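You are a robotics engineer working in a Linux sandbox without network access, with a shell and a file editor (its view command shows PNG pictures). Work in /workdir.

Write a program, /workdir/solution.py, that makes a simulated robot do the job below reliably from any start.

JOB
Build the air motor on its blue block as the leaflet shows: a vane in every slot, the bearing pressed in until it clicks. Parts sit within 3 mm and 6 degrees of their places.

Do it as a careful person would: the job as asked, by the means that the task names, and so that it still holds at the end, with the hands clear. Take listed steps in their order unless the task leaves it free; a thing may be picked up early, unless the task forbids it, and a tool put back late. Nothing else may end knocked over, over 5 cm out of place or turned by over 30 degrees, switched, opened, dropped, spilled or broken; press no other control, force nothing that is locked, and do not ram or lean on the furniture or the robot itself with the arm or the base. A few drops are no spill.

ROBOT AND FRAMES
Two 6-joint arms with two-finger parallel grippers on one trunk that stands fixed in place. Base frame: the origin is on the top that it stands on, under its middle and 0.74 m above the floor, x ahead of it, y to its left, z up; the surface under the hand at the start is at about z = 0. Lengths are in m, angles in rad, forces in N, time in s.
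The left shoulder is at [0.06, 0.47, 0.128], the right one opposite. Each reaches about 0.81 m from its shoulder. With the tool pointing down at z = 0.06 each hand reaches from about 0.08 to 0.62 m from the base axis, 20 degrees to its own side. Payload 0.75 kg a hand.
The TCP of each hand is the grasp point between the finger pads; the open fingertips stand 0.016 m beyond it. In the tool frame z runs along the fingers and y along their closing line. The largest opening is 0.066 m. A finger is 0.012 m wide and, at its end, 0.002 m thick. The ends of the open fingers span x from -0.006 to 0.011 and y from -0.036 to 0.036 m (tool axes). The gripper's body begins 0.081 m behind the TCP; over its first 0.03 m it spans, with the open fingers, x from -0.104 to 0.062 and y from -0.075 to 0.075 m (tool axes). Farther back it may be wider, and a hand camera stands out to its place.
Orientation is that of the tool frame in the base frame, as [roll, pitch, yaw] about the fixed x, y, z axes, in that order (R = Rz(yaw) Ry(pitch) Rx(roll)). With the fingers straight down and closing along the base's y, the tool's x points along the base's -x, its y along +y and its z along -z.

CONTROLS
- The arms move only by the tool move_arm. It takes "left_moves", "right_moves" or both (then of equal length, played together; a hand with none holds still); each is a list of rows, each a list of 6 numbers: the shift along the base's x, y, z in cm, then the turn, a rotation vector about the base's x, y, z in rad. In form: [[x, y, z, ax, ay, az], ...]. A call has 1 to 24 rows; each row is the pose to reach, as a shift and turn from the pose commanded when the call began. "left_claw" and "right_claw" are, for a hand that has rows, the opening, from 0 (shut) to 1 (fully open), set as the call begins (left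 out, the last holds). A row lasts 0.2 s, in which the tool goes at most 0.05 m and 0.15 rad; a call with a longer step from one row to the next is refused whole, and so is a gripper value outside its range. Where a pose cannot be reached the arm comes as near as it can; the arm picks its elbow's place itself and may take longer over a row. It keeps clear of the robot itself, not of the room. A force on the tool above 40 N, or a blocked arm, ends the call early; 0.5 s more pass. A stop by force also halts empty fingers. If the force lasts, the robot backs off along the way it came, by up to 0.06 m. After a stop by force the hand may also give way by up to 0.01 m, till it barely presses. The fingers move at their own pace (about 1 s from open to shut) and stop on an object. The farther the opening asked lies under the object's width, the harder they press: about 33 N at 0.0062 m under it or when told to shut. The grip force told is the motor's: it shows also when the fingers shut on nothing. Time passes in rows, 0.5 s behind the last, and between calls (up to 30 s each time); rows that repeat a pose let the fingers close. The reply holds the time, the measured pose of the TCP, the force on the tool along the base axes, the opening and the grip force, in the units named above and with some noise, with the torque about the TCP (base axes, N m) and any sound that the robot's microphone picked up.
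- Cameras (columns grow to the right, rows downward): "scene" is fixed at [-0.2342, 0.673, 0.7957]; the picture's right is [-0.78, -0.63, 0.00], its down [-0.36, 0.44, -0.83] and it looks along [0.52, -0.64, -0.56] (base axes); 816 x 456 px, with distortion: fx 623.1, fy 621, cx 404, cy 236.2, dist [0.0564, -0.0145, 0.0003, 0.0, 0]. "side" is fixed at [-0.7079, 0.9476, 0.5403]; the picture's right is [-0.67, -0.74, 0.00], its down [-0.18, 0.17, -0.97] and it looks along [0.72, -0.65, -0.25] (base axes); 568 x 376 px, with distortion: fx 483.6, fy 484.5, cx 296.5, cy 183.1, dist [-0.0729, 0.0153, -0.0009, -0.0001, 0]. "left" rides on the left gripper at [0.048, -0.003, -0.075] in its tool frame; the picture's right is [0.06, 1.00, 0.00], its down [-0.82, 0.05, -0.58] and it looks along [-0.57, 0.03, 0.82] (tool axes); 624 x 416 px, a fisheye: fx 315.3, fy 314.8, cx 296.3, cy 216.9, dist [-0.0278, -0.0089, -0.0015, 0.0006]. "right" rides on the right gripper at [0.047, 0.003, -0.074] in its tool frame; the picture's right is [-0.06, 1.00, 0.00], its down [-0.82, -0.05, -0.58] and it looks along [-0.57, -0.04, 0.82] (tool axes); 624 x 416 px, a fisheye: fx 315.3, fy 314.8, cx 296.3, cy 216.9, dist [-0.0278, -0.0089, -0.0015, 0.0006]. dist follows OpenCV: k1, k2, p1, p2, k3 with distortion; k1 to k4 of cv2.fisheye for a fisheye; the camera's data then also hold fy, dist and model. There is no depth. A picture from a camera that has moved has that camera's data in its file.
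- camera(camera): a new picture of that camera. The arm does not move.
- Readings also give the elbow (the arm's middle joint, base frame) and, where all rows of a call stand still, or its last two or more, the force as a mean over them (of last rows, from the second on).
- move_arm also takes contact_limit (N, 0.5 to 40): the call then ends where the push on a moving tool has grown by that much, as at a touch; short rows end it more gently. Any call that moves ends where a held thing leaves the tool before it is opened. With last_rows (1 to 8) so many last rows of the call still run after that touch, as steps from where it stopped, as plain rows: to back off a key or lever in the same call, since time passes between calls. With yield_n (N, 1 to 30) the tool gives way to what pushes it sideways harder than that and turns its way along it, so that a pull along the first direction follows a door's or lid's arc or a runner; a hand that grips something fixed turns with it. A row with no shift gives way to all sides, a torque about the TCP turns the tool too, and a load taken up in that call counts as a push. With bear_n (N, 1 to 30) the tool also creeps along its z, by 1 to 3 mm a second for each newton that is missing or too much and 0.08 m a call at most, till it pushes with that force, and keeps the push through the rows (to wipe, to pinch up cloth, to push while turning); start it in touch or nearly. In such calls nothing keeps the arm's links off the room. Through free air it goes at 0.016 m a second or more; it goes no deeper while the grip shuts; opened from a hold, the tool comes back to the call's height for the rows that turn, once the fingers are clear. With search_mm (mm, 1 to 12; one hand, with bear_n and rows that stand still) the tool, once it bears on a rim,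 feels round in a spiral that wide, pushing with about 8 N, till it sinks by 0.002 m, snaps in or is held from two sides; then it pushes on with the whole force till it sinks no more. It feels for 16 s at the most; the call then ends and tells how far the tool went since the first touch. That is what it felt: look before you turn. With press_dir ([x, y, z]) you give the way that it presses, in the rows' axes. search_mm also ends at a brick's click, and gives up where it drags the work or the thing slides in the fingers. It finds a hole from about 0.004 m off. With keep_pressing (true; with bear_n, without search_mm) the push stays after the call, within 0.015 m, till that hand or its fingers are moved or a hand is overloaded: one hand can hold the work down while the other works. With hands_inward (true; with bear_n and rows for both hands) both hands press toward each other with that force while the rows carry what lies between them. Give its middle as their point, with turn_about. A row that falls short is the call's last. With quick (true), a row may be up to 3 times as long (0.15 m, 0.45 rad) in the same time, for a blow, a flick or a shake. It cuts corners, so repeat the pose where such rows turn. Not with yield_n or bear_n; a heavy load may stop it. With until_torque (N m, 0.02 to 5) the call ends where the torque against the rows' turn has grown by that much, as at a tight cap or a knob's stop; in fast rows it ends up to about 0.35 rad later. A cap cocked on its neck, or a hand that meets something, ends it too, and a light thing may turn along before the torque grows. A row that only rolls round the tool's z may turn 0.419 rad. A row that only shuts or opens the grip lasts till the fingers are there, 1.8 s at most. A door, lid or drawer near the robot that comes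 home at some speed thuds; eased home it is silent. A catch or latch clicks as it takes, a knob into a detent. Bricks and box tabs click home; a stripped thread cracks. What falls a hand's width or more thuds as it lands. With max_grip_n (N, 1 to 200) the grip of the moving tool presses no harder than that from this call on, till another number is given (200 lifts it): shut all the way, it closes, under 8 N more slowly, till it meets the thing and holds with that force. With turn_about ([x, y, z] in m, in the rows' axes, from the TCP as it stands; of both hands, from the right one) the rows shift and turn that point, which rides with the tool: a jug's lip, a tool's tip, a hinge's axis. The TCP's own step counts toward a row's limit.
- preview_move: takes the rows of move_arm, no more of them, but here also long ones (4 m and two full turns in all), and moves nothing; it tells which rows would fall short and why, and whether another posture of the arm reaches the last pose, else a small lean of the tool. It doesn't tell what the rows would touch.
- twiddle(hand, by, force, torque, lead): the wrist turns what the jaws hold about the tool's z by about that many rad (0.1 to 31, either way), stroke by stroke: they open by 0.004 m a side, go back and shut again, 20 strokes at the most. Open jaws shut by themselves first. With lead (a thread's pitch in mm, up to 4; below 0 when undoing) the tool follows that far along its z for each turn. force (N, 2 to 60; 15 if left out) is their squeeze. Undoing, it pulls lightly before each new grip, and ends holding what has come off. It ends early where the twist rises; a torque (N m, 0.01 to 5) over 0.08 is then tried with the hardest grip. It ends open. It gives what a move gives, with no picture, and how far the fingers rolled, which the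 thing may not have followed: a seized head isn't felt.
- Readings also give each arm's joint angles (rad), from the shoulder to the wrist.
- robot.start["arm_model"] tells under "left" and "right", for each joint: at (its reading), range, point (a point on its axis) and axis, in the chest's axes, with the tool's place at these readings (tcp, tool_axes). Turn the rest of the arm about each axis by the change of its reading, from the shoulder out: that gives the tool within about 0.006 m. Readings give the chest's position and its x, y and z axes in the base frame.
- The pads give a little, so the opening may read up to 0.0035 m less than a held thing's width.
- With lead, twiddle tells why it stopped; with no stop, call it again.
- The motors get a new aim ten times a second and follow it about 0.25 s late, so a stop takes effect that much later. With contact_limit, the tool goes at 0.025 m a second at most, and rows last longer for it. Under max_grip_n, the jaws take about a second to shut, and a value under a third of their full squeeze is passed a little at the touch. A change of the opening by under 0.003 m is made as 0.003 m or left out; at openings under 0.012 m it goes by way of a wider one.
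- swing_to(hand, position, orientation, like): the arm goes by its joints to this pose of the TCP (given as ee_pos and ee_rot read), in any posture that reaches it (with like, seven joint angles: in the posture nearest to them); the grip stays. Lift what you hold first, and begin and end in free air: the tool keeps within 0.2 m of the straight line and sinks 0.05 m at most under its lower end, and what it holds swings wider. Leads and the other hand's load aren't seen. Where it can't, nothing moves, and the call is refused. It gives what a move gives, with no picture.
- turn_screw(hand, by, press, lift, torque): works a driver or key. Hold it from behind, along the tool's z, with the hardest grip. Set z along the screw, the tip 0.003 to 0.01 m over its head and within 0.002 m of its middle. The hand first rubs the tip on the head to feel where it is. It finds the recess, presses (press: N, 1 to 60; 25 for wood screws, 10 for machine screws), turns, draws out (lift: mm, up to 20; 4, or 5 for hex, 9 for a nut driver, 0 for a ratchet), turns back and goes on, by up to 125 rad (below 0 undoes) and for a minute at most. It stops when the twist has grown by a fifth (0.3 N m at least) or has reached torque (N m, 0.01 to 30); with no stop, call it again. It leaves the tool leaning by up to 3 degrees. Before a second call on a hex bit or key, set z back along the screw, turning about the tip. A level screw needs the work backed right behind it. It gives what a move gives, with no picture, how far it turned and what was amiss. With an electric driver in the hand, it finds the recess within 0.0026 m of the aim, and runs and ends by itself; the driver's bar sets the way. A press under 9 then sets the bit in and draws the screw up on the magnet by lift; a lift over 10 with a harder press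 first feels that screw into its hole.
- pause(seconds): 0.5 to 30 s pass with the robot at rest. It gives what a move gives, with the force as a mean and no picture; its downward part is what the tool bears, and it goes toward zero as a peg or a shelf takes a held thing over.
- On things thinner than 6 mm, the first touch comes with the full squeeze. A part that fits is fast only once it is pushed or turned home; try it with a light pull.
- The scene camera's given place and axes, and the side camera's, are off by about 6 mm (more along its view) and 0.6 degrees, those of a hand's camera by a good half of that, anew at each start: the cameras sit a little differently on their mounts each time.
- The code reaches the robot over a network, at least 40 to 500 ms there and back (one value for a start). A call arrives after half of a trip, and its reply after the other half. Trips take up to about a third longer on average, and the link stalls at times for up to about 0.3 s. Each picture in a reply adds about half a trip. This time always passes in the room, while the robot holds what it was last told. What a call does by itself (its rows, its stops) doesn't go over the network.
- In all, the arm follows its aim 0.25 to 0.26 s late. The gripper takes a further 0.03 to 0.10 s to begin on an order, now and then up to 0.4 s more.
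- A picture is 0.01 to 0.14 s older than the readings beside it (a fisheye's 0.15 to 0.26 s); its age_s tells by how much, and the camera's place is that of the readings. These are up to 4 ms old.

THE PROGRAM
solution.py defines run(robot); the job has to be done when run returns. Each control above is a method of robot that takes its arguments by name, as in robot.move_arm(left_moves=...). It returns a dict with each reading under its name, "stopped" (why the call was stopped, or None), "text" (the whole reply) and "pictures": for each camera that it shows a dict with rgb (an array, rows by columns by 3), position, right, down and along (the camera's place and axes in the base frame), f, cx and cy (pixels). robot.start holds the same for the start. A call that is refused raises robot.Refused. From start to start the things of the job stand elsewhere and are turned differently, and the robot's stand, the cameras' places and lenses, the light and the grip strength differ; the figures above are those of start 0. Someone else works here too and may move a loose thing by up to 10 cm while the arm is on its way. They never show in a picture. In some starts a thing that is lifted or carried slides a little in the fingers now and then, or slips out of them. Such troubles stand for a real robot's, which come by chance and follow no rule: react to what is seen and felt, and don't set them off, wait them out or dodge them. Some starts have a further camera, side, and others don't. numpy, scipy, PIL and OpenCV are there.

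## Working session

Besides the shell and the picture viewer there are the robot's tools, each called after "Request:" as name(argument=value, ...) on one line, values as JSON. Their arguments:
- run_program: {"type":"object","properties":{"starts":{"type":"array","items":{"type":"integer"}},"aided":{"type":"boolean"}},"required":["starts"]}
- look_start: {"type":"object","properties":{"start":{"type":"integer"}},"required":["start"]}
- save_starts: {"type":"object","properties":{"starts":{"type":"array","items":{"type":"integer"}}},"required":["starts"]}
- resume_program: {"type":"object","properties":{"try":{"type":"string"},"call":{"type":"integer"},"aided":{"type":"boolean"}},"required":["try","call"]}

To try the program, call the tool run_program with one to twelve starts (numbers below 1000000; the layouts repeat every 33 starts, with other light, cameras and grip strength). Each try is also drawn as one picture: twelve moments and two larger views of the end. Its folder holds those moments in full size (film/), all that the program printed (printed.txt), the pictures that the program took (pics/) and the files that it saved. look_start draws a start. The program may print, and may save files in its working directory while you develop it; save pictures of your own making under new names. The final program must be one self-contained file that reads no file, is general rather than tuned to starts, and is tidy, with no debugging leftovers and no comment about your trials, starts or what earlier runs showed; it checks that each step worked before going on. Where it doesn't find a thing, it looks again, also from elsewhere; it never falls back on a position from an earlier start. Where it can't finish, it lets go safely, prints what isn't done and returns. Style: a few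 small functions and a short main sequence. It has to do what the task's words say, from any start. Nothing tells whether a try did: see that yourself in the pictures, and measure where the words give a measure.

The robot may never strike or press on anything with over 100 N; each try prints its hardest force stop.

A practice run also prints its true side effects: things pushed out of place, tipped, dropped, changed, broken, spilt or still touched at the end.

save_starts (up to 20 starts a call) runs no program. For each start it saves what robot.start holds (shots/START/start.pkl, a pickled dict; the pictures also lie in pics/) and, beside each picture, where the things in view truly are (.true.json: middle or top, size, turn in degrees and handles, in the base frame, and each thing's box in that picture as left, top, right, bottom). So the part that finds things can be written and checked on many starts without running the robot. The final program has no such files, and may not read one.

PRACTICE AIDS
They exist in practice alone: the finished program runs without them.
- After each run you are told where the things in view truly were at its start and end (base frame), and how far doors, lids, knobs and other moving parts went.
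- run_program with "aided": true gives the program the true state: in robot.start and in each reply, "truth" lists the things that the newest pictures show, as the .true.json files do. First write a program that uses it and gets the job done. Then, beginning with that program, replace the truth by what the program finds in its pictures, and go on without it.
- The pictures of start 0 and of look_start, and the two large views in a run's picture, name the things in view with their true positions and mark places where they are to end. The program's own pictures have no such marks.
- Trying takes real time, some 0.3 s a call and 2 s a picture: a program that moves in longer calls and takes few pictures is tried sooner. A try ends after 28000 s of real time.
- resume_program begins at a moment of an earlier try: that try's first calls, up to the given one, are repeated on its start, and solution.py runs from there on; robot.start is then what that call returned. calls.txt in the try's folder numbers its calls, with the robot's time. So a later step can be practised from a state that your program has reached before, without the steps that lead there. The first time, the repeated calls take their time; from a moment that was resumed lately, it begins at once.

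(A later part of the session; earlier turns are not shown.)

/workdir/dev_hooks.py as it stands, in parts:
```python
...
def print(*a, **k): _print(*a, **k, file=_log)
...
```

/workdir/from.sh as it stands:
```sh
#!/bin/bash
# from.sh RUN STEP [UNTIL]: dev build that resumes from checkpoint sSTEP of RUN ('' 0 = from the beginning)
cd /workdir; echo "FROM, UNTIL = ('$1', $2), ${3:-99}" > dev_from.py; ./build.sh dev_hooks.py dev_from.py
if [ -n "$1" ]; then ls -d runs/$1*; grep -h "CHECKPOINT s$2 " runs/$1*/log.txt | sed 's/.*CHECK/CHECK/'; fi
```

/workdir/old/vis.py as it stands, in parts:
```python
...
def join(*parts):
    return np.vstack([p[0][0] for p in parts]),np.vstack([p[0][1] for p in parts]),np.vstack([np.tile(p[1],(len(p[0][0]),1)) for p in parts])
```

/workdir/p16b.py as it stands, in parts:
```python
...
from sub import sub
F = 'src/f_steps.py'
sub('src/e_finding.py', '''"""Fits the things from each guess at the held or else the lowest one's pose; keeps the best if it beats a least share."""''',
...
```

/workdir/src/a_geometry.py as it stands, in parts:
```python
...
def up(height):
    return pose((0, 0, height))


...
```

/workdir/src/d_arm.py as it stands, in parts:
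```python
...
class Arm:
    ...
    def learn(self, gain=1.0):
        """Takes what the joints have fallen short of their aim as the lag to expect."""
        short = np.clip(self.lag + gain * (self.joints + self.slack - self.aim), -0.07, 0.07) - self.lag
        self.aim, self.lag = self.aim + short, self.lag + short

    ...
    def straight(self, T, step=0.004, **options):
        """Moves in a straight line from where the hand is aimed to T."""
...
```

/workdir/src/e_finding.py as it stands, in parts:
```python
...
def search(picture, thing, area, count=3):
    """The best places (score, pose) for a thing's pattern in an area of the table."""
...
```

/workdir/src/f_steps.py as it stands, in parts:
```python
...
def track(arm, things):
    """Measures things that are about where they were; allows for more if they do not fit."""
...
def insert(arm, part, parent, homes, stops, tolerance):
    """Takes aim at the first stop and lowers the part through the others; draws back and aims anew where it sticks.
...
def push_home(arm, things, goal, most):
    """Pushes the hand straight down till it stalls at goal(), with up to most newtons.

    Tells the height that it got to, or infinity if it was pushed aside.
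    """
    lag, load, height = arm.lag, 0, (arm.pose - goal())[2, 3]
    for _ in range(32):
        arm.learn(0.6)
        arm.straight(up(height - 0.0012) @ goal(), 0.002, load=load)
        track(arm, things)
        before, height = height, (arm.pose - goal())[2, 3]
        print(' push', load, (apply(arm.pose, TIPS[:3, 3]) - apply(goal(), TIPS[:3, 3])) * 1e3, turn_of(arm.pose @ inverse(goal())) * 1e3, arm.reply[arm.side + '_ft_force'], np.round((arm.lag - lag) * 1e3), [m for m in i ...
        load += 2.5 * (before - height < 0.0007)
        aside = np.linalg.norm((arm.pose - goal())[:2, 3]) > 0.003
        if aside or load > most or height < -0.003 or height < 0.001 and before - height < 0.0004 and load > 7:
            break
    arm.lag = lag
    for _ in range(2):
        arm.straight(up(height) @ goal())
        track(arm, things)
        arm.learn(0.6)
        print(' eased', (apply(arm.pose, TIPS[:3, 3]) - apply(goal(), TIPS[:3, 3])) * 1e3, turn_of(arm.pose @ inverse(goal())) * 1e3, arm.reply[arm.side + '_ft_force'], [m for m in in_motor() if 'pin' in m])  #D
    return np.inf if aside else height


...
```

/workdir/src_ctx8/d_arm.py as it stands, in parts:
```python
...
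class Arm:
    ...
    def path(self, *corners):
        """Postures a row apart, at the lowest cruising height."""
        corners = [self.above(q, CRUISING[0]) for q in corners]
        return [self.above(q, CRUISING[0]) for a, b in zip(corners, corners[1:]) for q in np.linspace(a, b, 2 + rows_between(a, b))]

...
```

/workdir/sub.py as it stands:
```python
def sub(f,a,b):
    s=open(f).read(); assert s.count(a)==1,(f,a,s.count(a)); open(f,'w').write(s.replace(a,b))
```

```bash
cd /workdir && cat sm.sh lg.sh; grep -n -m40 -E "push|eased|placed pin|TROUBLE" runs/080_start231/log.txt | cut -c1-220
```

```text
#!/bin/bash
# sm.sh RUN: one-screen summary of each start
cd /workdir; for d in runs/$1*; do echo -n "== ${d#runs/}: "; ./lg.sh ${d#runs/} 'xxxx' ${2:-220} | grep -E 'STEP|TROUBLE|AGAIN|MOVED|STOPPED|SOUND|END|ENOUGH|Error| wide|Stopped' | sed -E 's/STEP ([a-z]+_)?([a-z]{3}).*/\2/; s/^STOPPED.*held thing.*/SLIP/; s/^STOPPED.*/STOPPED/; s/.* wide.*/w/; s/Stopped.*/Stopped/; s/TROUBLE [a-z_]+ (the )?/!/; s/SOUND heard: //; s/ cam .* cpu [0-9]+//' | tr -d "'" | tr '\n' ';' ; echo; done
#!/bin/bash
# lg.sh RUN[_startN] [grep -v pattern] [width]: short log
f=$(ls -d /workdir/runs/$1* | tail -1)/log.txt
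[ -d /workdir/runs/$1 ] && f=/workdir/runs/$1/log.txt
sed -E 's/np.float64\(([^)]*)\)/\1/g; s/(\[[0-9]+ c[0-9]+\])+(\[[0-9]+ c[0-9]+\])/\2/; s/ +/ /g; s/\[ /[/g; s/, /,/g; s/\. / /g; s/\.\]/]/g; s/ \]/]/g' $f | grep -Ev "${2:-^ down|^ width}" | cut -c1-${3:-190}
64:[47 c119] push 0 [-0.32  0.23 12.96] [ 3.9  -5.33  3.26] [0.9, 2.4, 9.5] [ 1. -3.  3.  1. -3.  2.] ['pin [ 0 25 61] 58/0']
65:[48 c121] push 2.5 [-0.54  0.11 12.98] [ 4.92 -4.04  3.29] [1.0, 2.4, 7.4] [ 1. -6.  5.  1. -6. -1.] ['pin [ 0 25 61] 58/1']
66:[49 c123] push 5.0 [-0.12  0.3  12.19] [-1.2   6.1  -1.31] [-4.0, -4.6, 9.9] [ 2. -9.  7.  3. -8. -4.] ['pin [ 0 25 61] 58/0']
67:[50 c125] push 5.0 [ 0.02  0.13 10.97] [-2.03  0.98 -4.29] [5.0, 4.5, 13.6] [ 1. -8.  4.  4. -3. -4.] ['pin [ 0 25 59] 58/0']
68:[51 c127] push 5.0 [0.06 0.06 9.97] [-0.67 -1.97  0.05] [2.6, 4.1, 16.3] [ 2. -7.  3.  3. -2.  1.] ['pin [ 0 25 58] 58/0']
69:[52 c129] push 5.0 [-0.05  0.    9.14] [ 1.74 -4.73 -0.92] [4.2, 5.9, 15.0] [ 2. -8.  3.  1. -3.  1.] ['pin [ 0 25 58] 58/0']
70:[53 c131] push 5.0 [-0.15 -0.04  8.32] [ 3.14 -4.46  6.  ] [3.2, 4.9, 16.0] [  3. -10.   5.   0.  -6.   3.] ['pin [ 0 25 57] 58/1']
71:[54 c133] push 5.0 [-0.1  -0.15  8.03] [ 3.73  0.03 -4.24] [-0.4, 2.7, 15.2] [  3. -12.   7.   1.  -9.  -2.] ['pin [ 0 25 57] 58/1']
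72:[55 c135] push 7.5 [-0.2  -0.33  7.91] [ 3.56 -0.09 -1.51] [-5.0, -1.5, 14.0] [  2. -14.   9.   4. -10.  -2.] ['pin [ 0 25 57] 58/1']
73:[56 c137] push 10.0 [-0.13 -2.22  6.63] [-8.72 -3.53  2.44] [-3.6, -0.4, 18.3] [  1. -17.  10.   6. -10.  -3.] ['pin [ 0 27 56] 57/6']
74:[57 c139] push 10.0 [-0.05 -2.05  6.05] [-5.84 -0.61  7.3 ] [-2.1, -2.6, 23.1] [  2. -18.  12.  -2.  -8.   1.] ['pin [ 0 27 56] 57/5']
75:[58 c141] eased [-0.11 -2.04  5.97] [-0.75  0.71  5.91] [7.3, 4.9, 12.2] ['pin [ 0 27 56] 57/5']
76:[59 c143] eased [-0.07 -1.93  5.99] [-5.48  2.95 -4.42] [-6.7, -10.6, 1.2] ['pin [ 0 27 56] 57/5']
78: placed pin [-0.52  1.03  6.36 58.72  2.77] [(131, 124), (51, 31)] ['pin [ 0 27 56] 57/5', []]
79:TROUBLE set_pin the pin does not sit in its place
86:[66 c167] push 0 [ 0.55 -0.43 12.35] [-1.12 -2.63 -6.87] [-8.8, -11.5, -0.7] [-1. -2.  6.  4. -7. -3.] ['pin [ 0 25 56] 57/2']
87:[67 c169] push 2.5 [ 0.61 -0.3  12.33] [-4.87 -1.31 -5.5 ] [-6.9, -9.7, 3.9] [-1. -4.  6.  1. -5.  2.] ['pin [ 0 25 56] 57/2']
88:[68 c171] push 5.0 [ 0.82  0.96 11.9 ] [ 0.26 -5.37  6.12] [5.7, 2.8, 18.5] [-0. -4.  3. -3. -1.  8.] ['pin [ 0 24 56] 58/0']
89:[69 c173] push 7.5 [ 0.64  1.2  11.13] [ 3.15 -5.51  5.57] [5.7, 5.5, 19.7] [ 1. -4.  1. -6. -2.  6.] ['pin [ 0 24 55] 58/1']
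90:[70 c175] push 7.5 [ 0.5   1.1  10.82] [ 5.23 -5.51  3.51] [4.8, 6.1, 16.0] [ 2. -4.  0. -7. -4.  5.] ['pin [ 0 24 55] 58/1']
91:[71 c177] push 10.0 [-0.08 -0.98  9.19] [ 4.57  0.83 -5.17] [7.4, 8.8, 17.5] [ 3. -6.  0. -6. -8.  3.] ['pin [ 1 26 54] 58/4']
92:[72 c179] push 10.0 [-0.11 -0.97  9.08] [-1.17 -2.87 -1.05] [5.9, 6.1, 17.6] [  1.  -8.   5.  -3. -12.   2.] ['pin [ 1 26 54] 58/4']
93:[73 c181] eased [-0.12 -1.02  9.06] [ 4.28 -4.7  -0.94] [12.7, 14.9, -3.1] ['pin [ 1 26 54] 58/4']
94:[74 c183] eased [ 0.01 -0.87  9.07] [-0.68 -0.49 -1.14] [-7.7, -8.2, -3.7] ['pin [ 0 26 54] 58/3']
95:[75 c187][76 c189] placed pin [-0.05 -0.09  0.25 53.17  0.17] [(137, 127), (49, 37)] ['pin [ 0 26 54] 58/3', []]
178:[150 c320] push 0 [-0.59 -2.28 10.23] [-7.97  1.24 -0.94] [-1.0, -1.4, 2.5] [ 0. -2.  5.  2. -2.  1.] ['pin [ 0 24 53] 57/0']
179:[151 c322] push 0.0 [ 1.   -0.53  9.72] [ 2.76 -2.35 -0.59] [-0.3, 1.4, 4.5] [ 0. -3.  7. -0.  2.  2.] ['pin [ 0 24 53] 57/0']
180:[152 c324] push 2.5 [ 0.64 -0.85  6.74] [-1.66  0.46 -1.07] [1.9, 2.0, 5.2] [-2. -5.  7. -0.  0.  0.] ['pin [ 0 24 53] 57/0']
181:[153 c326] push 2.5 [ 0.78 -0.66  4.88] [-1.61  0.22 -0.92] [0.5, 0.0, 6.3] [-3. -3.  9. -1. -2. -0.] ['pin [ 0 24 53] 57/0']
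182:[154 c328] push 2.5 [ 1.18 -0.15  4.84] [ 0.08 -1.86 -0.57] [2.1, -0.1, 8.2] [-4. -2. 10. -1. -2. -1.] ['pin [ 0 24 53] 57/1']
183:[155 c330] push 5.0 [ 1.24 -0.13  4.78] [ 0.26 -1.82  1.29] [3.5, 2.6, 14.0] [-5. -3.  7. -2. -1. -1.] ['pin [ 0 24 53] 57/1']
184:[156 c332] push 7.5 [ 1.27 -0.16  4.84] [ 0.35 -1.65  2.09] [3.5, 2.9, 16.6] [-7. -3.  5. -3.  1. -3.] ['pin [ 0 24 53] 57/1']
185:[157 c334] push 10.0 [ 1.2  -0.15  4.69] [ 2.25 -2.13 -2.15] [5.2, 4.1, 20.7] [-8. -3.  2. -4.  3. -6.] ['pin [ 0 24 53] 57/1']
186:[158 c336] push 12.5 [ 0.65 -0.55  2.34] [ 3.52 -1.89 -3.25] [5.4, 5.3, 21.1] [-9. -4.  1. -4.  3. -6.] ['pin [ 0 24 50] 55/1']
187:[159 c338] push 12.5 [ 0.42 -0.68  1.9 ] [ 3.47 -2.45 -3.89] [-0.1, -2.5, 17.1] [-11.  -4.   5.  -3.  -2.  -6.] ['pin [ 0 24 50] 55/1']
188:[160 c340] push 15.0 [ 0.1  -0.79  1.26] [-1.94 -3.59 -4.32] [1.5, -2.5, 21.4] [-12.  -7.   7.  -3.  -4.  -5.] ['pin [ 0 24 50] 55/1']
189:[161 c342] push 17.5 [ 0.06 -0.9  -0.03] [-3.92 -0.83  9.82] [1.2, -1.9, 23.2] [-12.  -9.   8.  -6.  -4.  -1.] ['pin [ 0 24 48] 57/1']
190:[162 c344] push 17.5 [ 0.41 -0.53 -0.38] [-2.47 -1.22  4.4 ] [5.9, 3.5, 31.3] [-12.  -9.   9.  -8.  -3.  -5.] ['pin [ 0 24 48] 57/1']
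191:[163 c346] eased [ 0.49 -0.51 -0.36] [-2.09 -1.32 -1.34] [3.4, 5.2, 10.1] ['pin [ 0 24 48] 57/1']
192:[164 c348] eased [ 0.33 -1.03 -0.37] [-4.06 -0.24 -2.36] [1.7, 3.0, 8.1] ['pin [ 0 24 48] 57/1']
```

```bash
cd /workdir && cat > t90.py <<'E'
import glob,re,sys
import numpy as np
for d in sorted(glob.glob('runs/07[5-9]*')+glob.glob('runs/08*')):
    try: L=open(d+'/log.txt').read().split('\n')
    except: continue
    on=False; out=[]
    for l in L:
        if 'STEP set_pin' in l: on=True
        elif 'STEP' in l: on=False
        if on:
            m=re.search(r'push ([\d.]+) \[([^\]]*)\].*pin \[([^\]]*)\] (\d+)/(\d+)',l)
            if m:
                v=np.array(m[2].split(),float); out.append((float(m[1]),round(np.hypot(*v[:2]),1),round(v[2],1),int(m[3].split()[2]),int(m[5])))
            if 'eased' in l and out:
                last={o[0]:o for o in out}
                print(d[5:], ' | '.join('%g: a%.1f h%.1f z%d t%d'%o for o in last.values() if o[0]>=2.5)); out=[]
E
python t90.py
```

```text
077_start219 2.5: a0.6 h12.8 z61 t1 | 5: a0.5 h12.6 z61 t3 | 7.5: a0.6 h12.6 z61 t3 | 10: a1.5 h7.0 z56 t5
077_start220 2.5: a0.5 h11.6 z61 t0 | 5: a0.4 h11.6 z61 t0 | 7.5: a0.3 h7.2 z56 t1 | 10: a0.2 h6.2 z55 t1
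077_start222 2.5: a0.1 h13.5 z61 t0 | 5: a0.1 h13.0 z60 t1 | 7.5: a0.6 h8.3 z56 t1 | 10: a0.6 h8.1 z56 t1
077_start223 2.5: a0.3 h9.6 z58 t0 | 5: a0.4 h9.6 z58 t0 | 7.5: a0.5 h9.5 z58 t0 | 10: a0.2 h6.8 z55 t0
077_start229 2.5: a0.6 h10.4 z59 t0 | 5: a0.4 h8.4 z57 t2 | 7.5: a0.4 h7.3 z56 t2 | 10: a0.6 h1.0 z50 t3
080_start218 2.5: a0.4 h10.8 z59 t1 | 5: a0.3 h8.4 z57 t0 | 7.5: a0.5 h7.7 z56 t0 | 10: a2.0 h3.9 z53 t3
080_start230 2.5: a0.3 h12.3 z61 t1 | 5: a0.7 h7.2 z56 t1 | 7.5: a0.6 h-1.0 z48 t1
080_start231 2.5: a0.6 h13.0 z61 t1 | 5: a0.2 h8.0 z57 t1 | 7.5: a0.4 h7.9 z57 t1 | 10: a2.1 h6.0 z56 t5
080_start231 2.5: a0.7 h12.3 z56 t2 | 5: a1.3 h11.9 z56 t0 | 7.5: a1.2 h10.8 z55 t1 | 10: a1.0 h9.1 z54 t4
080_start236 2.5: a1.0 h11.8 z61 t0 | 5: a1.0 h11.7 z61 t0 | 7.5: a0.8 h11.1 z61 t0 | 10: a0.4 h6.4 z56 t3
080_start237 2.5: a0.5 h12.9 z61 t1 | 5: a0.4 h7.0 z56 t1 | 7.5: a0.7 h6.8 z56 t1 | 10: a0.7 h6.8 z56 t1
080_start245 2.5: a0.3 h11.8 z60 t0 | 5: a0.7 h7.9 z56 t1 | 7.5: a0.5 h-0.5 z48 t1
080_start256 2.5: a0.7 h10.4 z60 t0 | 5: a0.3 h6.9 z56 t1 | 7.5: a0.3 h6.9 z56 t1 | 10: a0.3 h6.6 z56 t1
```

```bash
cd /workdir && cp -r src src_ctx16 && cat > p17a.py <<'E'
import sys; sys.path.insert(0,'.')
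from sub import sub
f='src/f_steps.py'
sub(f,"""    for _ in range(2):
        arm.straight(up(height) @ goal())
        track(arm, things)
        arm.learn(0.6)
""","""    for _ in range(2 if aside else 5):
        arm.straight(up(height) @ goal())
        track(arm, things)
        arm.learn(0.6)
""")
sub(f,"""if 'pin' in m])  #D
    return np.inf if aside else height""","""if 'pin' in m])  #D
        if np.linalg.norm((arm.pose - goal())[:2, 3]) < 0.0007:
            break
    return np.inf if aside else height""")
E
python p17a.py; ./from.sh '' 0; cat dev_hooks.py | head -120
```

```text
# ---- dev hooks
import pickle, os, base64, zlib
np.set_printoptions(precision=2, suppress=True, linewidth=200)
_adjust = adjust
DEV = dict(n=0, calls=0); LASTSCORE = []
def adjust(picture, things, frames, cov, reaches):
    x, P, counts = _adjust(picture, things, frames, cov, reaches)
    if DEV.get('quiet'): return x, P, counts
    im = cv2.resize(picture.rgb[..., ::-1].astype(np.uint8), None, fx=2, fy=2, interpolation=cv2.INTER_CUBIC)
    o = np.vstack(list(map(placed, frames(x), visible_outlines(things, frames(x)))))
    found, normal, seen, ok = picture.edges(o, 2.5)
    uv = picture.pixels(o[:, :3]); good = (ok > 0) & (np.abs(np.sum((uv - found) * normal, 1)) < .9)
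    for u, s, g in zip(uv, seen, good):
        if s: cv2.circle(im, tuple(int(v) for v in np.round((u + .5) * 2 - .5)), 1, (0, 255, 0) if g else (0, 0, 255), -1)
    DEV['n'] += 1
    cv2.putText(im, '%d c%d' % (DEV['n'], DEV['calls']), (330, 20), 0, .6, (0, 255, 255), 1)
    cv2.imwrite('ov%03d.jpg' % DEV['n'], im, [cv2.IMWRITE_JPEG_QUALITY, 85])
    print('[%d c%d]' % (DEV['n'], DEV['calls']), end='')
    return x, P, counts
class Counting:
    def __init__(s, robot): note_truth(robot.start.get('truth', [])); s.r = robot; s.start = robot.start; s.Refused = robot.Refused
    def __getattr__(s, name):
        f = getattr(s.r, name)
        def call(*a, **k):
            DEV['calls'] += 1
            if DEV['calls'] > 1200 or DEV.get('troubles', 0) > 5: raise RuntimeError('enough')
            import time; t0 = time.time(); out = f(*a, **k); DEV[name] = DEV.get(name, 0) + time.time() - t0
            if out.get('stopped'): print('STOPPED', out['stopped'])
            if name == 'move_arm':
                side = 'left' if 'left_moves' in k else 'right'
                open('moves.txt', 'a').write(repr((DEV['calls'], side, len(k[side + '_moves']), out['time_s'], list(out[side + '_joint angles']), list(out[side + '_ft_force']), list(out[side + '_moment']), bool(out.get('stopped')))) + '\n')
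            if 'truth' in out: note_truth(out['truth'])
            for l in out.get('text', '').split('\n'):
                if any(w in l.lower() for w in ('click', 'thud', 'sound', 'crack', 'heard')): print('SOUND', l[:200])
            return out
        return call
    def __reduce__(s): return (int, ())
def truth(robot, name):
    return [t for t in robot.start['truth'] if t['name'] == name]
def true_flat(t, z=0): return flat(t['centre'][0], t['centre'][1], np.radians(t['yaw']), z)
class _P(pickle.Pickler):
    def persistent_id(s, o):
        if isinstance(o, Counting): return 'robot'
        if callable(o) and globals().get(getattr(o, '__name__', '')) is o: return 'g:' + o.__name__
class _U(pickle.Unpickler):
    def persistent_load(s, k): return s.robot if k == 'robot' else globals()[k[2:]]
def checkpoint(tag, state):
    _P(open('state_%s.pkl' % tag, 'wb')).dump((state, DEV['calls'])); print('CHECKPOINT', tag, 'call', DEV['calls'])
def restore(robot, run, tag):
    import glob
    u = _U(open(sorted(glob.glob('/workdir/runs/%s*/state_%s.pkl' % (run, tag)))[-1], 'rb')); u.robot = robot
    state, DEV['calls'] = u.load(); return state
_log = open('log.txt', 'w', buffering=1)
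_print = print
def print(*a, **k): _print(*a, **k, file=_log)
def aided_bench(robot):
    b = Bench(robot)
    for t, name in ((b.block, 'motor bench block'), (b.cylinder, 'motor cylinder'), (b.rotor, 'motor rotor'), (b.plate, 'front end plate'), (b.bearing, 'ball bearing'), (b.holder, 'vane holder'), (b.leaflet, 'air motor leaflet'), (b.stand, 'dowel pin')):
        t.put(None, true_flat(truth(robot, name)[0]), LYING * [5, 5, 1, 1, 1, 2])
    b.stand.at = b.stand.at @ pose((-.038, 0, 0))
    return b
def said(arm): return [l for l in arm.reply['text'].split('\n') if not l.startswith(('left', 'chest', 'right', 'time'))]
def tell(*names):
    return [(x['name'].split()[-1], [round(v * 1e3) for v in x['centre']], x['yaw'], x['tilt']) for x in DEV.get('truth', []) if any(x['name'].endswith(n) for n in names) and x['centre'][2] > 0.035]

_track, _best_guess = track, best_guess
def best_guess(arm, picture, things, guesses, least, reaches):
    DEV['quiet'] = True
    try: r = _best_guess(arm, picture, things, guesses, least, reaches)
    finally: DEV['quiet'] = False
    if r:
        keep = snapshot(*things)
        for t in things: t.cov = np.eye(6) * 1e-12
        arm.fit(picture, things, (2.5,)); recall(keep)
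    return r
_look_around = look_around
def look_around(arm, picture, things):
    print(' wide', [(t.name, t.seen, t.fitting) for t in things], end=''); at = things[0].at
    DEV['quiet'] = True
    try: r = _look_around(arm, picture, things)
    finally: DEV['quiet'] = False
    keep = snapshot(*things)
    arm.fit(picture, things, (2.5,)); recall(keep)
    print(' ->', (things[0].at - at)[:3, 3] * 1e3, [(t.seen, t.fitting) for t in things])
    return r
def track(arm, things):
    _P(open('tr_%03d.pkl' % (DEV['calls'] + 1), 'wb')).dump((dict(arm=arm, things=things), DEV['calls']))
    return _track(arm, things)

NAMES = dict(block='motor bench block', cylinder='motor cylinder', rotor='motor rotor', bearing='ball bearing', leaflet='air motor leaflet', pin='dowel pin', vane='rotor vane')
NAMES.update({'lying rotor': 'motor rotor', 'lying cylinder': 'motor cylinder', 'leaning plate': 'front end plate', 'front plate': 'front end plate', 'vane holder': 'vane holder', 'pin stand': 'rotor holder'})
LAST = {}
def note_truth(T):
    DEV['truth'] = T
    for t in T:
        old = LAST.get(t['name'])
        if old and t['name'] != 'rotor vane' and max(old['centre'][2], t['centre'][2]) < .044 and abs(old['centre'][2] - t['centre'][2]) < .003 and np.linalg.norm(np.subtract(old['centre'], t['centre'])) > .008:
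            print('MOVED', t['name'], old['centre'], old['yaw'], '->', t['centre'], t['yaw'], t['tilt'])
        LAST[t['name']] = t
def near_truth(thing, at):
    t = LAST.get(NAMES.get(thing.name))
    return round(1e3 * float(np.linalg.norm(at[:2, 3] - t['centre'][:2]))) if t else None
def off_truth(thing):
    t = LAST.get(NAMES.get(thing.name))
    return t and 'true-off %s %.0f' % (np.round(1e3 * (thing.pose[:2, 3] - t['centre'][:2])), np.degrees(wrap(yaw_of(thing.pose) - np.radians(t['yaw']))))
def held_truth(part):
    c = apply(part.pose, [0, 0, part.height / 2]); T = [t for t in DEV.get('truth', []) if t['name'] == NAMES.get(part.name)]
    t = T and min(T, key=lambda t: np.linalg.norm(c - t['centre']))
    return t and 'true %s tilt %d' % (np.round(1e3 * (t['centre'] - c)), t['tilt'])
def in_motor():
    B = LAST.get('motor bench block')
    if not B: return [[]]
    rel = lambda t: apply(inverse(true_flat(B)), t['centre']) * 1e3
    inside = [t for t in DEV.get('truth', []) if t is not B and np.linalg.norm(rel(t)[:2]) < 35]
    return ['%s %s %d/%d' % (t['name'].split()[-1][:3], np.round(rel(t)).astype(int), np.degrees(wrap(np.radians(t['yaw'] - B['yaw']))), t['tilt']) for t in inside if t['name'] != 'rotor vane'] + [
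        sorted((round(rel(t)[2]), round(float(np.hypot(*rel(t)[:2])), 1), t['tilt']) for t in inside if t['name'] == 'rotor vane')]
def small(views):
    import copy
    out = [(p, copy.copy(q)) for p, q in views]
    for _, q in out: q.rgb, q.mask = q.rgb.astype(np.uint8), q.mask.astype(np.uint8)
```

Request:
run_program(starts=[238,239,240,241,242,243,244,246,247,248,245,234], aided=true)

```text
start 238: the program ran to its end; ended at 1132 s after 667 calls; force stops 0; side effects: none; picture: runs/081_start238/film.png
truly, at the start (base frame, m): motor bench block middle [0.382, -0.178, 0.017], turned 57.0 degrees; motor cylinder middle [0.178, 0.049, 0.023], turned -100.0 degrees; dowel pin middle [0.267, 0.173, 0.039], turned -81.0 degrees; motor rotor middle [0.193, -0.074, 0.042], turned 34.0 degrees; rotor vane middle [0.158, -0.187, 0.028], turned -1.0 degrees; rotor vane middle [0.157, -0.223, 0.028], turned -1.0 degrees; rotor vane middle [0.157, -0.259, 0.028], turned -1.0 degrees; rotor vane middle [0.156, -0.295, 0.028], turned -1.0 degrees; rotor vane middle [0.155, -0.331, 0.028], turned -1.0 degrees; rotor vane middle [0.155, -0.367, 0.028], turned -1.0 degrees; front end plate middle [0.401, -0.385, 0.006], turned -40.0 degrees; ball bearing middle [0.318, -0.466, 0.004], turned -165.0 degrees; vane holder middle [0.156, -0.277, 0.009], turned -91.0 degrees; rotor holder middle [0.261, 0.21, 0.01], turned -81.0 degrees; fuse stand middle [0.275, 0.79, 0.007], turned 0.0 degrees
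truly, at the end (base frame, m): motor bench block middle [0.382, -0.178, 0.017], turned 57.0 degrees; motor cylinder middle [0.382, -0.178, 0.053], turned 56.0 degrees; dowel pin middle [0.362, -0.164, 0.048], turned 179.0 degrees; motor rotor middle [0.382, -0.177, 0.061], turned -3.0 degrees; rotor vane middle [0.389, -0.166, 0.052], turned 57.0 degrees; rotor vane middle [0.396, -0.178, 0.052], turned 177.0 degrees; rotor vane middle [0.376, -0.165, 0.052], turned -63.0 degrees; rotor vane middle [0.389, -0.191, 0.052], turned 117.0 degrees; rotor vane middle [0.367, -0.177, 0.052], turned -3.0 degrees; rotor vane middle [0.374, -0.191, 0.052], turned -124.0 degrees; front end plate middle [0.382, -0.177, 0.081], turned 55.0 degrees; ball bearing middle [0.382, -0.177, 0.085], turned -141.0 degrees; vane holder middle [0.188, -0.261, 0.009], turned -90.0 degrees

start 239: the program ran to its end; ended at 1232 s after 606 calls; force stops 0; side effects: none; picture: runs/081_start239/film.png
truly, at the start (base frame, m): motor bench block middle [0.298, -0.091, 0.017], turned 156.0 degrees; motor cylinder middle [0.116, -0.002, 0.023], turned 47.0 degrees; dowel pin middle [0.308, 0.137, 0.039], turned -78.0 degrees; motor rotor middle [0.354, 0.044, 0.042], turned 88.0 degrees; rotor vane middle [0.29, -0.224, 0.028], turned -8.0 degrees; rotor vane middle [0.285, -0.26, 0.028], turned -8.0 degrees; rotor vane middle [0.28, -0.295, 0.028], turned -8.0 degrees; rotor vane middle [0.275, -0.331, 0.028], turned -8.0 degrees; rotor vane middle [0.27, -0.367, 0.028], turned -8.0 degrees; rotor vane middle [0.265, -0.402, 0.028], turned -8.0 degrees; front end plate middle [0.183, -0.314, 0.006], turned -176.0 degrees; ball bearing middle [0.368, -0.267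, 0.004], turned -42.0 degrees; vane holder middle [0.277, -0.313, 0.009], turned -98.0 degrees; rotor holder middle [0.3, 0.174, 0.01], turned -78.0 degrees; fuse stand middle [0.225, 0.74, 0.007], turned 0.0 degrees; air motor leaflet middle [0.543, -0.029, 0.133], turned -90.0 degrees
truly, at the end (base frame, m): motor bench block middle [0.298, -0.091, 0.017], turned 156.0 degrees; motor cylinder middle [0.298, -0.091, 0.053], turned 155.0 degrees; dowel pin middle [0.288, -0.113, 0.048], turned -54.0 degrees; motor rotor middle [0.298, -0.09, 0.061], turned 97.0 degrees; rotor vane middle [0.309, -0.082, 0.052], turned -145.0 degrees; rotor vane middle [0.296, -0.076, 0.052], turned -83.0 degrees; rotor vane middle [0.311, -0.096, 0.052], turned 157.0 degrees; rotor vane middle [0.284, -0.085, 0.052], turned -23.0 degrees; rotor vane middle [0.299, -0.106, 0.052], turned 97.0 degrees; rotor vane middle [0.286, -0.099, 0.052], turned 36.0 degrees; front end plate middle [0.298, -0.09, 0.081], turned 157.0 degrees; ball bearing middle [0.298, -0.09, 0.085], turned -38.0 degrees; fuse stand middle [0.225, 0.74, 0.007], turned 0.0 degrees; vane holder middle [0.278, -0.316, 0.009], turned -97.0 degrees

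start 240: the program ran to its end; ended at 1281 s after 683 calls; force stops 0; side effects: none; picture: runs/081_start240/film.png
truly, at the start (base frame, m): motor bench block middle [0.354, -0.122, 0.017], turned 73.0 degrees; motor cylinder middle [0.115, 0.097, 0.023], turned -130.0 degrees; dowel pin middle [0.313, 0.188, 0.039], turned -102.0 degrees; motor rotor middle [0.135, 0.231, 0.042], turned -101.0 degrees; rotor vane middle [0.358, -0.266, 0.028], turned 12.0 degrees; rotor vane middle [0.366, -0.301, 0.028], turned 12.0 degrees; rotor vane middle [0.373, -0.336, 0.028], turned 12.0 degrees; rotor vane middle [0.381, -0.371, 0.028], turned 12.0 degrees; rotor vane middle [0.389, -0.407, 0.028], turned 12.0 degrees; rotor vane middle [0.397, -0.442, 0.028], turned 12.0 degrees; front end plate middle [0.106, -0.069, 0.006], turned 140.0 degrees; ball bearing middle [0.275, -0.523, 0.004], turned 156.0 degrees; vane holder middle [0.377, -0.354, 0.009], turned -78.0 degrees; rotor holder middle [0.321, 0.225, 0.01], turned -102.0 degrees; fuse stand middle [0.275, 0.79, 0.007], turned 0.0 degrees
truly, at the end (base frame, m): motor bench block middle [0.354, -0.122, 0.017], turned 73.0 degrees; motor cylinder middle [0.354, -0.122, 0.053], turned 75.0 degrees; motor rotor middle [0.354, -0.122, 0.061], turned -50.0 degrees; rotor vane middle [0.369, -0.12, 0.052], turned -173.0 degrees; rotor vane middle [0.365, -0.135, 0.052], turned 127.0 degrees; rotor vane middle [0.348, -0.137, 0.052], turned 68.0 degrees; rotor vane middle [0.359, -0.108, 0.052], turned -113.0 degrees; rotor vane middle [0.344, -0.11, 0.052], turned -53.0 degrees; rotor vane middle [0.339, -0.125, 0.052], turned 8.0 degrees; front end plate middle [0.354, -0.122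, 0.081], turned 73.0 degrees; ball bearing middle [0.354, -0.122, 0.085], turned -130.0 degrees; vane holder middle [0.379, -0.362, 0.009], turned -78.0 degrees; fuse stand middle [0.275, 0.79, 0.007], turned 0.0 degrees

start 241: the program ran to its end; ended at 1267 s after 722 calls; force stops 0; side effects: none; picture: runs/081_start241/film.png
truly, at the start (base frame, m): motor bench block middle [0.295, -0.085, 0.017], turned 6.0 degrees; motor cylinder middle [0.17, 0.295, 0.023], turned 91.0 degrees; dowel pin middle [0.274, 0.055, 0.039], turned -107.0 degrees; motor rotor middle [0.381, 0.04, 0.042], turned -132.0 degrees; rotor vane middle [0.154, -0.16, 0.028], turned 6.0 degrees; rotor vane middle [0.158, -0.196, 0.028], turned 6.0 degrees; rotor vane middle [0.162, -0.232, 0.028], turned 6.0 degrees; rotor vane middle [0.165, -0.267, 0.028], turned 6.0 degrees; rotor vane middle [0.169, -0.303, 0.028], turned 6.0 degrees; rotor vane middle [0.172, -0.339, 0.028], turned 6.0 degrees; front end plate middle [0.306, -0.431, 0.006], turned 24.0 degrees; ball bearing middle [0.298, -0.243, 0.004], turned -22.0 degrees; vane holder middle [0.163, -0.25, 0.009], turned -84.0 degrees; air motor leaflet middle [0.55, -0.095, 0.133], turned -84.0 degrees; fuse stand middle [0.225, 0.74, 0.007], turned 0.0 degrees
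truly, at the end (base frame, m): motor bench block middle [0.295, -0.085, 0.017], turned 6.0 degrees; motor cylinder middle [0.295, -0.084, 0.053], turned 5.0 degrees; dowel pin middle [0.293, -0.06, 0.048], turned -119.0 degrees; motor rotor middle [0.295, -0.084, 0.061], turned -112.0 degrees; rotor vane middle [0.29, -0.098, 0.052], turned 68.0 degrees; rotor vane middle [0.281, -0.087, 0.052], turned 10.0 degrees; rotor vane middle [0.304, -0.096, 0.052], turned 128.0 degrees; rotor vane middle [0.286, -0.074, 0.052], turned -50.0 degrees; rotor vane middle [0.311, -0.082, 0.052], turned 7.0 degrees; rotor vane middle [0.301, -0.071, 0.052], turned -113.0 degrees; front end plate middle [0.295, -0.084, 0.081], turned 5.0 degrees; ball bearing middle [0.295, -0.084, 0.085], turned -15.0 degrees; fuse stand middle [0.225, 0.74, 0.007], turned 0.0 degrees

start 242: the program ran to its end; ended at 1103 s after 616 calls; force stops 0; side effects: none; picture: runs/081_start242/film.png
truly, at the start (base frame, m): motor bench block middle [0.355, -0.111, 0.017], turned 89.0 degrees; motor cylinder middle [0.323, -0.24, 0.023], turned 157.0 degrees; dowel pin middle [0.284, 0.188, 0.039], turned -118.0 degrees; motor rotor middle [0.348, 0.034, 0.042], turned 120.0 degrees; rotor vane middle [0.167, -0.264, 0.028], turned 17.0 degrees; rotor vane middle [0.177, -0.298, 0.028], turned 17.0 degrees; rotor vane middle [0.187, -0.332, 0.028], turned 17.0 degrees; rotor vane middle [0.198, -0.367, 0.028], turned 17.0 degrees; rotor vane middle [0.208, -0.401, 0.028], turned 17.0 degrees; rotor vane middle [0.219, -0.436, 0.028], turned 17.0 degrees; front end plate middle [0.323, -0.351, 0.006], turned -35.0 degrees; ball bearing middle [0.249, -0.154, 0.004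], turned -82.0 degrees; rotor holder middle [0.302, 0.222, 0.01], turned -118.0 degrees; vane holder middle [0.193, -0.35, 0.009], turned -73.0 degrees; fuse stand middle [0.275, 0.79, 0.007], turned 0.0 degrees; air motor leaflet middle [0.55, -0.084, 0.133], turned -85.0 degrees
truly, at the end (base frame, m): motor bench block middle [0.355, -0.111, 0.017], turned 89.0 degrees; motor cylinder middle [0.355, -0.111, 0.053], turned 89.0 degrees; dowel pin middle [0.33, -0.111, 0.048], turned -58.0 degrees; motor rotor middle [0.355, -0.111, 0.061], turned 88.0 degrees; rotor vane middle [0.341, -0.118, 0.052], turned 28.0 degrees; rotor vane middle [0.354, -0.125, 0.052], turned 88.0 degrees; rotor vane middle [0.343, -0.103, 0.052], turned -33.0 degrees; rotor vane middle [0.367, -0.118, 0.052], turned 148.0 degrees; rotor vane middle [0.355, -0.097, 0.052], turned -92.0 degrees; rotor vane middle [0.367, -0.104, 0.052], turned 28.0 degrees; front end plate middle [0.355, -0.111, 0.081], turned 91.0 degrees; ball bearing middle [0.355, -0.111, 0.085], turned -80.0 degrees; vane holder middle [0.198, -0.35, 0.009], turned -72.0 degrees

start 243: the program ran to its end; ended at 1290 s after 629 calls; force stops 0; side effects: none; picture: runs/081_start243/film.png
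truly, at the start (base frame, m): motor bench block middle [0.198, -0.223, 0.017], turned 94.0 degrees; motor cylinder middle [0.223, -0.102, 0.023], turned 129.0 degrees; dowel pin middle [0.366, -0.014, 0.039], turned -69.0 degrees; motor rotor middle [0.365, 0.161, 0.042], turned -170.0 degrees; rotor vane middle [0.272, -0.355, 0.028], turned -15.0 degrees; rotor vane middle [0.263, -0.389, 0.028], turned -15.0 degrees; rotor vane middle [0.253, -0.424, 0.028], turned -15.0 degrees; rotor vane middle [0.244, -0.459, 0.028], turned -15.0 degrees; rotor vane middle [0.235, -0.494, 0.028], turned -15.0 degrees; rotor vane middle [0.226, -0.529, 0.028], turned -15.0 degrees; front end plate middle [0.402, -0.209, 0.006], turned 63.0 degrees; ball bearing middle [0.376, -0.406, 0.004], turned -71.0 degrees; fuse stand middle [0.275, 0.69, 0.007], turned 0.0 degrees; vane holder middle [0.249, -0.442, 0.009], turned -105.0 degrees; air motor leaflet middle [0.606, -0.307, 0.133], turned -93.0 degrees
truly, at the end (base frame, m): motor bench block middle [0.198, -0.223, 0.017], turned 94.0 degrees; motor cylinder middle [0.198, -0.223, 0.053], turned 93.0 degrees; motor rotor middle [0.198, -0.223, 0.061], turned 155.0 degrees; rotor vane middle [0.21, -0.215, 0.052], turned -146.0 degrees; rotor vane middle [0.197, -0.209, 0.052], turned -85.0 degrees; rotor vane middle [0.186, -0.217, 0.052], turned -27.0 degrees; rotor vane middle [0.211, -0.229, 0.052], turned 155.0 degrees; rotor vane middle [0.199, -0.239, 0.052], turned 93.0 degrees; rotor vane middle [0.186, -0.232, 0.052], turned 34.0 degrees; front end plate middle [0.198, -0.223, 0.081], turned 92.0 degrees; ball bearing middle [0.198, -0.223, 0.085], turned -8.0 degrees; vane holder middle [0.251, -0.446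, 0.009], turned -105.0 degrees; fuse stand middle [0.275, 0.69, 0.007], turned 0.0 degrees

start 244: the program ran to its end; ended at 973 s after 611 calls; force stops 0; side effects: none; picture: runs/081_start244/film.png
truly, at the start (base frame, m): motor bench block middle [0.378, -0.084, 0.017], turned 3.0 degrees; motor cylinder middle [0.258, -0.146, 0.023], turned -32.0 degrees; dowel pin middle [0.396, 0.044, 0.039], turned -102.0 degrees; motor rotor middle [0.175, -0.257, 0.042], turned 66.0 degrees; rotor vane middle [0.373, -0.209, 0.028], turned -3.0 degrees; rotor vane middle [0.371, -0.245, 0.028], turned -3.0 degrees; rotor vane middle [0.369, -0.281, 0.028], turned -3.0 degrees; rotor vane middle [0.367, -0.317, 0.028], turned -3.0 degrees; rotor vane middle [0.365, -0.353, 0.028], turned -3.0 degrees; rotor vane middle [0.364, -0.389, 0.028], turned -3.0 degrees; front end plate middle [0.282, -0.465, 0.006], turned 66.0 degrees; ball bearing middle [0.306, -0.22, 0.004], turned 175.0 degrees; vane holder middle [0.368, -0.299, 0.009], turned -93.0 degrees; air motor leaflet middle [0.581, -0.277, 0.133], turned -96.0 degrees; fuse stand middle [0.275, 0.69, 0.007], turned 0.0 degrees
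truly, at the end (base frame, m): motor bench block middle [0.378, -0.084, 0.017], turned 3.0 degrees; motor cylinder middle [0.377, -0.084, 0.053], turned 2.0 degrees; dowel pin middle [0.376, -0.059, 0.048], turned -119.0 degrees; motor rotor middle [0.378, -0.084, 0.061], turned 62.0 degrees; rotor vane middle [0.391, -0.083, 0.052], turned 2.0 degrees; rotor vane middle [0.384, -0.071, 0.052], turned 60.0 degrees; rotor vane middle [0.37, -0.071, 0.052], turned -57.0 degrees; rotor vane middle [0.385, -0.097, 0.052], turned 122.0 degrees; rotor vane middle [0.364, -0.084, 0.052], turned 2.0 degrees; rotor vane middle [0.371, -0.097, 0.052], turned 62.0 degrees; front end plate middle [0.378, -0.083, 0.081], turned 3.0 degrees; ball bearing middle [0.378, -0.083, 0.085], turned -125.0 degrees; fuse stand middle [0.275, 0.69, 0.007], turned 0.0 degrees; vane holder middle [0.366, -0.305, 0.009], turned -93.0 degrees

start 246: the program ran to its end; ended at 408 s after 191 calls; force stops 0; side effects: none; picture: runs/081_start246/film.png
truly, at the start (base frame, m): motor bench block middle [0.416, 0.014, 0.017], turned 150.0 degrees; motor cylinder middle [0.117, 0.296, 0.023], turned -78.0 degrees; dowel pin middle [0.301, 0.183, 0.039], turned -82.0 degrees; motor rotor middle [0.238, -0.041, 0.042], turned 60.0 degrees; rotor vane middle [0.265, -0.179, 0.028], turned -4.0 degrees; rotor vane middle [0.263, -0.215, 0.028], turned -4.0 degrees; rotor vane middle [0.261, -0.251, 0.028], turned -4.0 degrees; rotor vane middle [0.258, -0.287, 0.028], turned -4.0 degrees; rotor vane middle [0.256, -0.323, 0.028], turned -4.0 degrees; rotor vane middle [0.254, -0.359, 0.028], turned -4.0 degrees; front end plate middle [0.104, -0.166, 0.006],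 turned 52.0 degrees; ball bearing middle [0.365, -0.201, 0.004], turned -34.0 degrees; rotor holder middle [0.296, 0.221, 0.01], turned -82.0 degrees; air motor leaflet middle [0.614, -0.03, 0.133], turned -90.0 degrees; vane holder middle [0.259, -0.269, 0.009], turned -94.0 degrees
truly, at the end (base frame, m): motor bench block middle [0.416, 0.014, 0.017], turned 150.0 degrees; motor cylinder middle [0.117, 0.296, 0.023], turned -78.0 degrees; dowel pin middle [0.402, -0.008, 0.056], turned -2.0 degrees; motor rotor middle [0.238, -0.041, 0.042], turned 60.0 degrees; rotor vane middle [0.265, -0.179, 0.028], turned -4.0 degrees; rotor vane middle [0.263, -0.215, 0.028], turned -4.0 degrees; rotor vane middle [0.261, -0.251, 0.028], turned -4.0 degrees; rotor vane middle [0.258, -0.287, 0.028], turned -4.0 degrees; rotor vane middle [0.256, -0.323, 0.028], turned -4.0 degrees; rotor vane middle [0.254, -0.359, 0.028], turned -4.0 degrees; front end plate middle [0.104, -0.166, 0.006], turned 52.0 degrees; ball bearing middle [0.365, -0.201, 0.004], turned -34.0 degrees; vane holder middle [0.259, -0.269, 0.009], turned -94.0 degrees; fuse stand middle [0.275, 0.84, 0.007], turned 0.0 degrees

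start 247: the program ran to its end; ended at 1446 s after 780 calls; force stops 0; side effects: none; picture: runs/081_start247/film.png
truly, at the start (base frame, m): motor bench block middle [0.247, 0.091, 0.017], turned -88.0 degrees; motor cylinder middle [0.448, 0.089, 0.023], turned -174.0 degrees; dowel pin middle [0.276, 0.226, 0.039], turned -77.0 degrees; motor rotor middle [0.364, 0.057, 0.042], turned -120.0 degrees; rotor vane middle [0.091, -0.107, 0.028], turned 27.0 degrees; rotor vane middle [0.107, -0.139, 0.028], turned 27.0 degrees; rotor vane middle [0.124, -0.171, 0.028], turned 27.0 degrees; rotor vane middle [0.14, -0.203, 0.028], turned 27.0 degrees; rotor vane middle [0.157, -0.235, 0.028], turned 27.0 degrees; rotor vane middle [0.173, -0.267, 0.028], turned 27.0 degrees; front end plate middle [0.297, -0.117, 0.006], turned 157.0 degrees; ball bearing middle [0.128, -0.036, 0.004], turned 1.0 degrees; rotor holder middle [0.267, 0.263, 0.01], turned -77.0 degrees; vane holder middle [0.132, -0.187, 0.009], turned -63.0 degrees; air motor leaflet middle [0.619, -0.047, 0.133], turned -88.0 degrees
truly, at the end (base frame, m): motor bench block middle [0.247, 0.091, 0.017], turned -88.0 degrees; motor cylinder middle [0.247, 0.09, 0.053], turned -87.0 degrees; dowel pin middle [0.272, 0.092, 0.048], turned -179.0 degrees; motor rotor middle [0.247, 0.091, 0.061], turned 36.0 degrees; rotor vane middle [0.259, 0.1, 0.052], turned -142.0 degrees; rotor vane middle [0.261, 0.085, 0.052], turned 158.0 degrees; rotor vane middle [0.245, 0.107, 0.052], turned -81.0 degrees; rotor vane middle [0.231, 0.098, 0.052], turned -21.0 degrees; rotor vane middle [0.235, 0.082, 0.052], turned 38.0 degrees; rotor vane middle [0.249, 0.075, 0.052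], turned 98.0 degrees; front end plate middle [0.247, 0.091, 0.081], turned -89.0 degrees; ball bearing middle [0.247, 0.091, 0.085], turned 31.0 degrees; rotor holder middle [0.268, 0.262, 0.01], turned -76.0 degrees

start 248: the program ran to its end; ended at 1531 s after 801 calls; force stops 0; side effects: none; picture: runs/081_start248/film.png
truly, at the start (base frame, m): motor bench block middle [0.259, 0.039, 0.017], turned -132.0 degrees; motor cylinder middle [0.282, -0.153, 0.023], turned -108.0 degrees; dowel pin middle [0.213, 0.218, 0.039], turned -120.0 degrees; motor rotor middle [0.076, 0.096, 0.042], turned 122.0 degrees; rotor vane middle [0.191, -0.11, 0.028], turned -10.0 degrees; rotor vane middle [0.184, -0.146, 0.028], turned -10.0 degrees; rotor vane middle [0.178, -0.181, 0.028], turned -10.0 degrees; rotor vane middle [0.172, -0.217, 0.028], turned -10.0 degrees; rotor vane middle [0.166, -0.252, 0.028], turned -10.0 degrees; rotor vane middle [0.16, -0.288, 0.028], turned -10.0 degrees; front end plate middle [0.107, 0.008, 0.006], turned 133.0 degrees; ball bearing middle [0.207, -0.352, 0.004], turned -14.0 degrees; air motor leaflet middle [0.463, -0.086, 0.133], turned -89.0 degrees; rotor holder middle [0.232, 0.251, 0.01], turned -120.0 degrees; vane holder middle [0.175, -0.199, 0.009], turned -100.0 degrees
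truly, at the end (base frame, m): motor bench block middle [0.259, 0.039, 0.017], turned -132.0 degrees; motor cylinder middle [0.259, 0.039, 0.053], turned -133.0 degrees; dowel pin middle [0.277, 0.022, 0.048], turned 138.0 degrees; motor rotor middle [0.259, 0.039, 0.061], turned -132.0 degrees; rotor vane middle [0.273, 0.036, 0.052], turned -11.0 degrees; rotor vane middle [0.253, 0.055, 0.052], turned 110.0 degrees; rotor vane middle [0.268, 0.049, 0.052], turned 50.0 degrees; rotor vane middle [0.243, 0.042, 0.052], turned -11.0 degrees; rotor vane middle [0.264, 0.025, 0.052], turned 109.0 degrees; rotor vane middle [0.249, 0.028, 0.052], turned -130.0 degrees; front end plate middle [0.259, 0.039, 0.081], turned -132.0 degrees; ball bearing middle [0.259, 0.039, 0.085], turned -86.0 degrees; rotor holder middle [0.232, 0.251, 0.01], turned -119.0 degrees

start 245: the program ran to its end; ended at 1028 s after 643 calls; force stops 0; side effects: none; picture: runs/081_start245/film.png
truly, at the start (base frame, m): motor bench block middle [0.208, -0.092, 0.017], turned -172.0 degrees; motor cylinder middle [0.176, 0.033, 0.023], turned 77.0 degrees; dowel pin middle [0.304, 0.103, 0.039], turned -85.0 degrees; motor rotor middle [0.392, 0.083, 0.042], turned -136.0 degrees; rotor vane middle [0.182, -0.2, 0.028], turned -5.0 degrees; rotor vane middle [0.179, -0.236, 0.028], turned -5.0 degrees; rotor vane middle [0.176, -0.272, 0.028], turned -5.0 degrees; rotor vane middle [0.174, -0.308, 0.028], turned -5.0 degrees; rotor vane middle [0.171, -0.344, 0.028], turned -5.0 degrees; rotor vane middle [0.168, -0.379, 0.028], turned -5.0 degrees; front end plate middle [0.327, -0.25, 0.006], turned -93.0 degrees; ball bearing middle [0.254, -0.254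, 0.004], turned 147.0 degrees; vane holder middle [0.175, -0.29, 0.009], turned -95.0 degrees; rotor holder middle [0.3, 0.14, 0.01], turned -85.0 degrees; fuse stand middle [0.225, 0.79, 0.007], turned 0.0 degrees
truly, at the end (base frame, m): motor bench block middle [0.208, -0.092, 0.017], turned -172.0 degrees; motor cylinder middle [0.207, -0.093, 0.053], turned -171.0 degrees; dowel pin middle [0.211, -0.117, 0.048], turned -49.0 degrees; motor rotor middle [0.208, -0.092, 0.061], turned -172.0 degrees; rotor vane middle [0.213, -0.079, 0.052], turned 68.0 degrees; rotor vane middle [0.224, -0.09, 0.052], turned -172.0 degrees; rotor vane middle [0.199, -0.081, 0.052], turned -53.0 degrees; rotor vane middle [0.194, -0.094, 0.052], turned 8.0 degrees; rotor vane middle [0.216, -0.103, 0.052], turned 128.0 degrees; rotor vane middle [0.202, -0.105, 0.052], turned -112.0 degrees; front end plate middle [0.208, -0.092, 0.081], turned -172.0 degrees; ball bearing middle [0.208, -0.092, 0.085], turned -144.0 degrees; fuse stand middle [0.225, 0.79, 0.007], turned 0.0 degrees; vane holder middle [0.209, -0.276, 0.009], turned -93.0 degrees

start 234: the program ran to its end; ended at 1132 s after 620 calls; force stops 0; side effects: none; picture: runs/081_start234/film.png
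truly, at the start (base frame, m): motor bench block middle [0.208, 0.001, 0.017], turned 85.0 degrees; motor cylinder middle [0.088, 0.166, 0.023], turned 28.0 degrees; dowel pin middle [0.21, 0.255, 0.039], turned -103.0 degrees; motor rotor middle [0.326, 0.108, 0.042], turned -131.0 degrees; rotor vane middle [0.052, -0.161, 0.028], turned 31.0 degrees; rotor vane middle [0.071, -0.192, 0.028], turned 31.0 degrees; rotor vane middle [0.089, -0.222, 0.028], turned 31.0 degrees; rotor vane middle [0.108, -0.253, 0.028], turned 31.0 degrees; rotor vane middle [0.126, -0.284, 0.028], turned 31.0 degrees; rotor vane middle [0.145, -0.315, 0.028], turned 31.0 degrees; front end plate middle [0.248, -0.207, 0.006], turned 157.0 degrees; ball bearing middle [0.282, -0.099, 0.004], turned 35.0 degrees; rotor holder middle [0.219, 0.293, 0.01], turned -103.0 degrees; air motor leaflet middle [0.491, -0.061, 0.133], turned -88.0 degrees; vane holder middle [0.098, -0.238, 0.009], turned -59.0 degrees
truly, at the end (base frame, m): motor bench block middle [0.208, 0.001, 0.017], turned 85.0 degrees; motor cylinder middle [0.208, 0.001, 0.053], turned 85.0 degrees; dowel pin middle [0.183, 0.003, 0.048], turned -66.0 degrees; motor rotor middle [0.208, 0.001, 0.061], turned -153.0 degrees; rotor vane middle [0.207, -0.013, 0.052], turned 86.0 degrees; rotor vane middle [0.195, -0.006, 0.052], turned 25.0 degrees; rotor vane middle [0.219, -0.007, 0.052], turned 145.0 degrees; rotor vane middle [0.195, 0.009, 0.052], turned -34.0 degrees; rotor vane middle [0.208, 0.018, 0.052], turned 88.0 degrees; rotor vane middle [0.221, 0.007, 0.052], turned 27.0 degrees; front end plate middle [0.208, 0.001, 0.081], turned 84.0 degrees; ball bearing middle [0.208, 0.001, 0.085], turned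 28.0 degrees; rotor holder middle [0.221, 0.293, 0.01], turned -102.0 degrees
```

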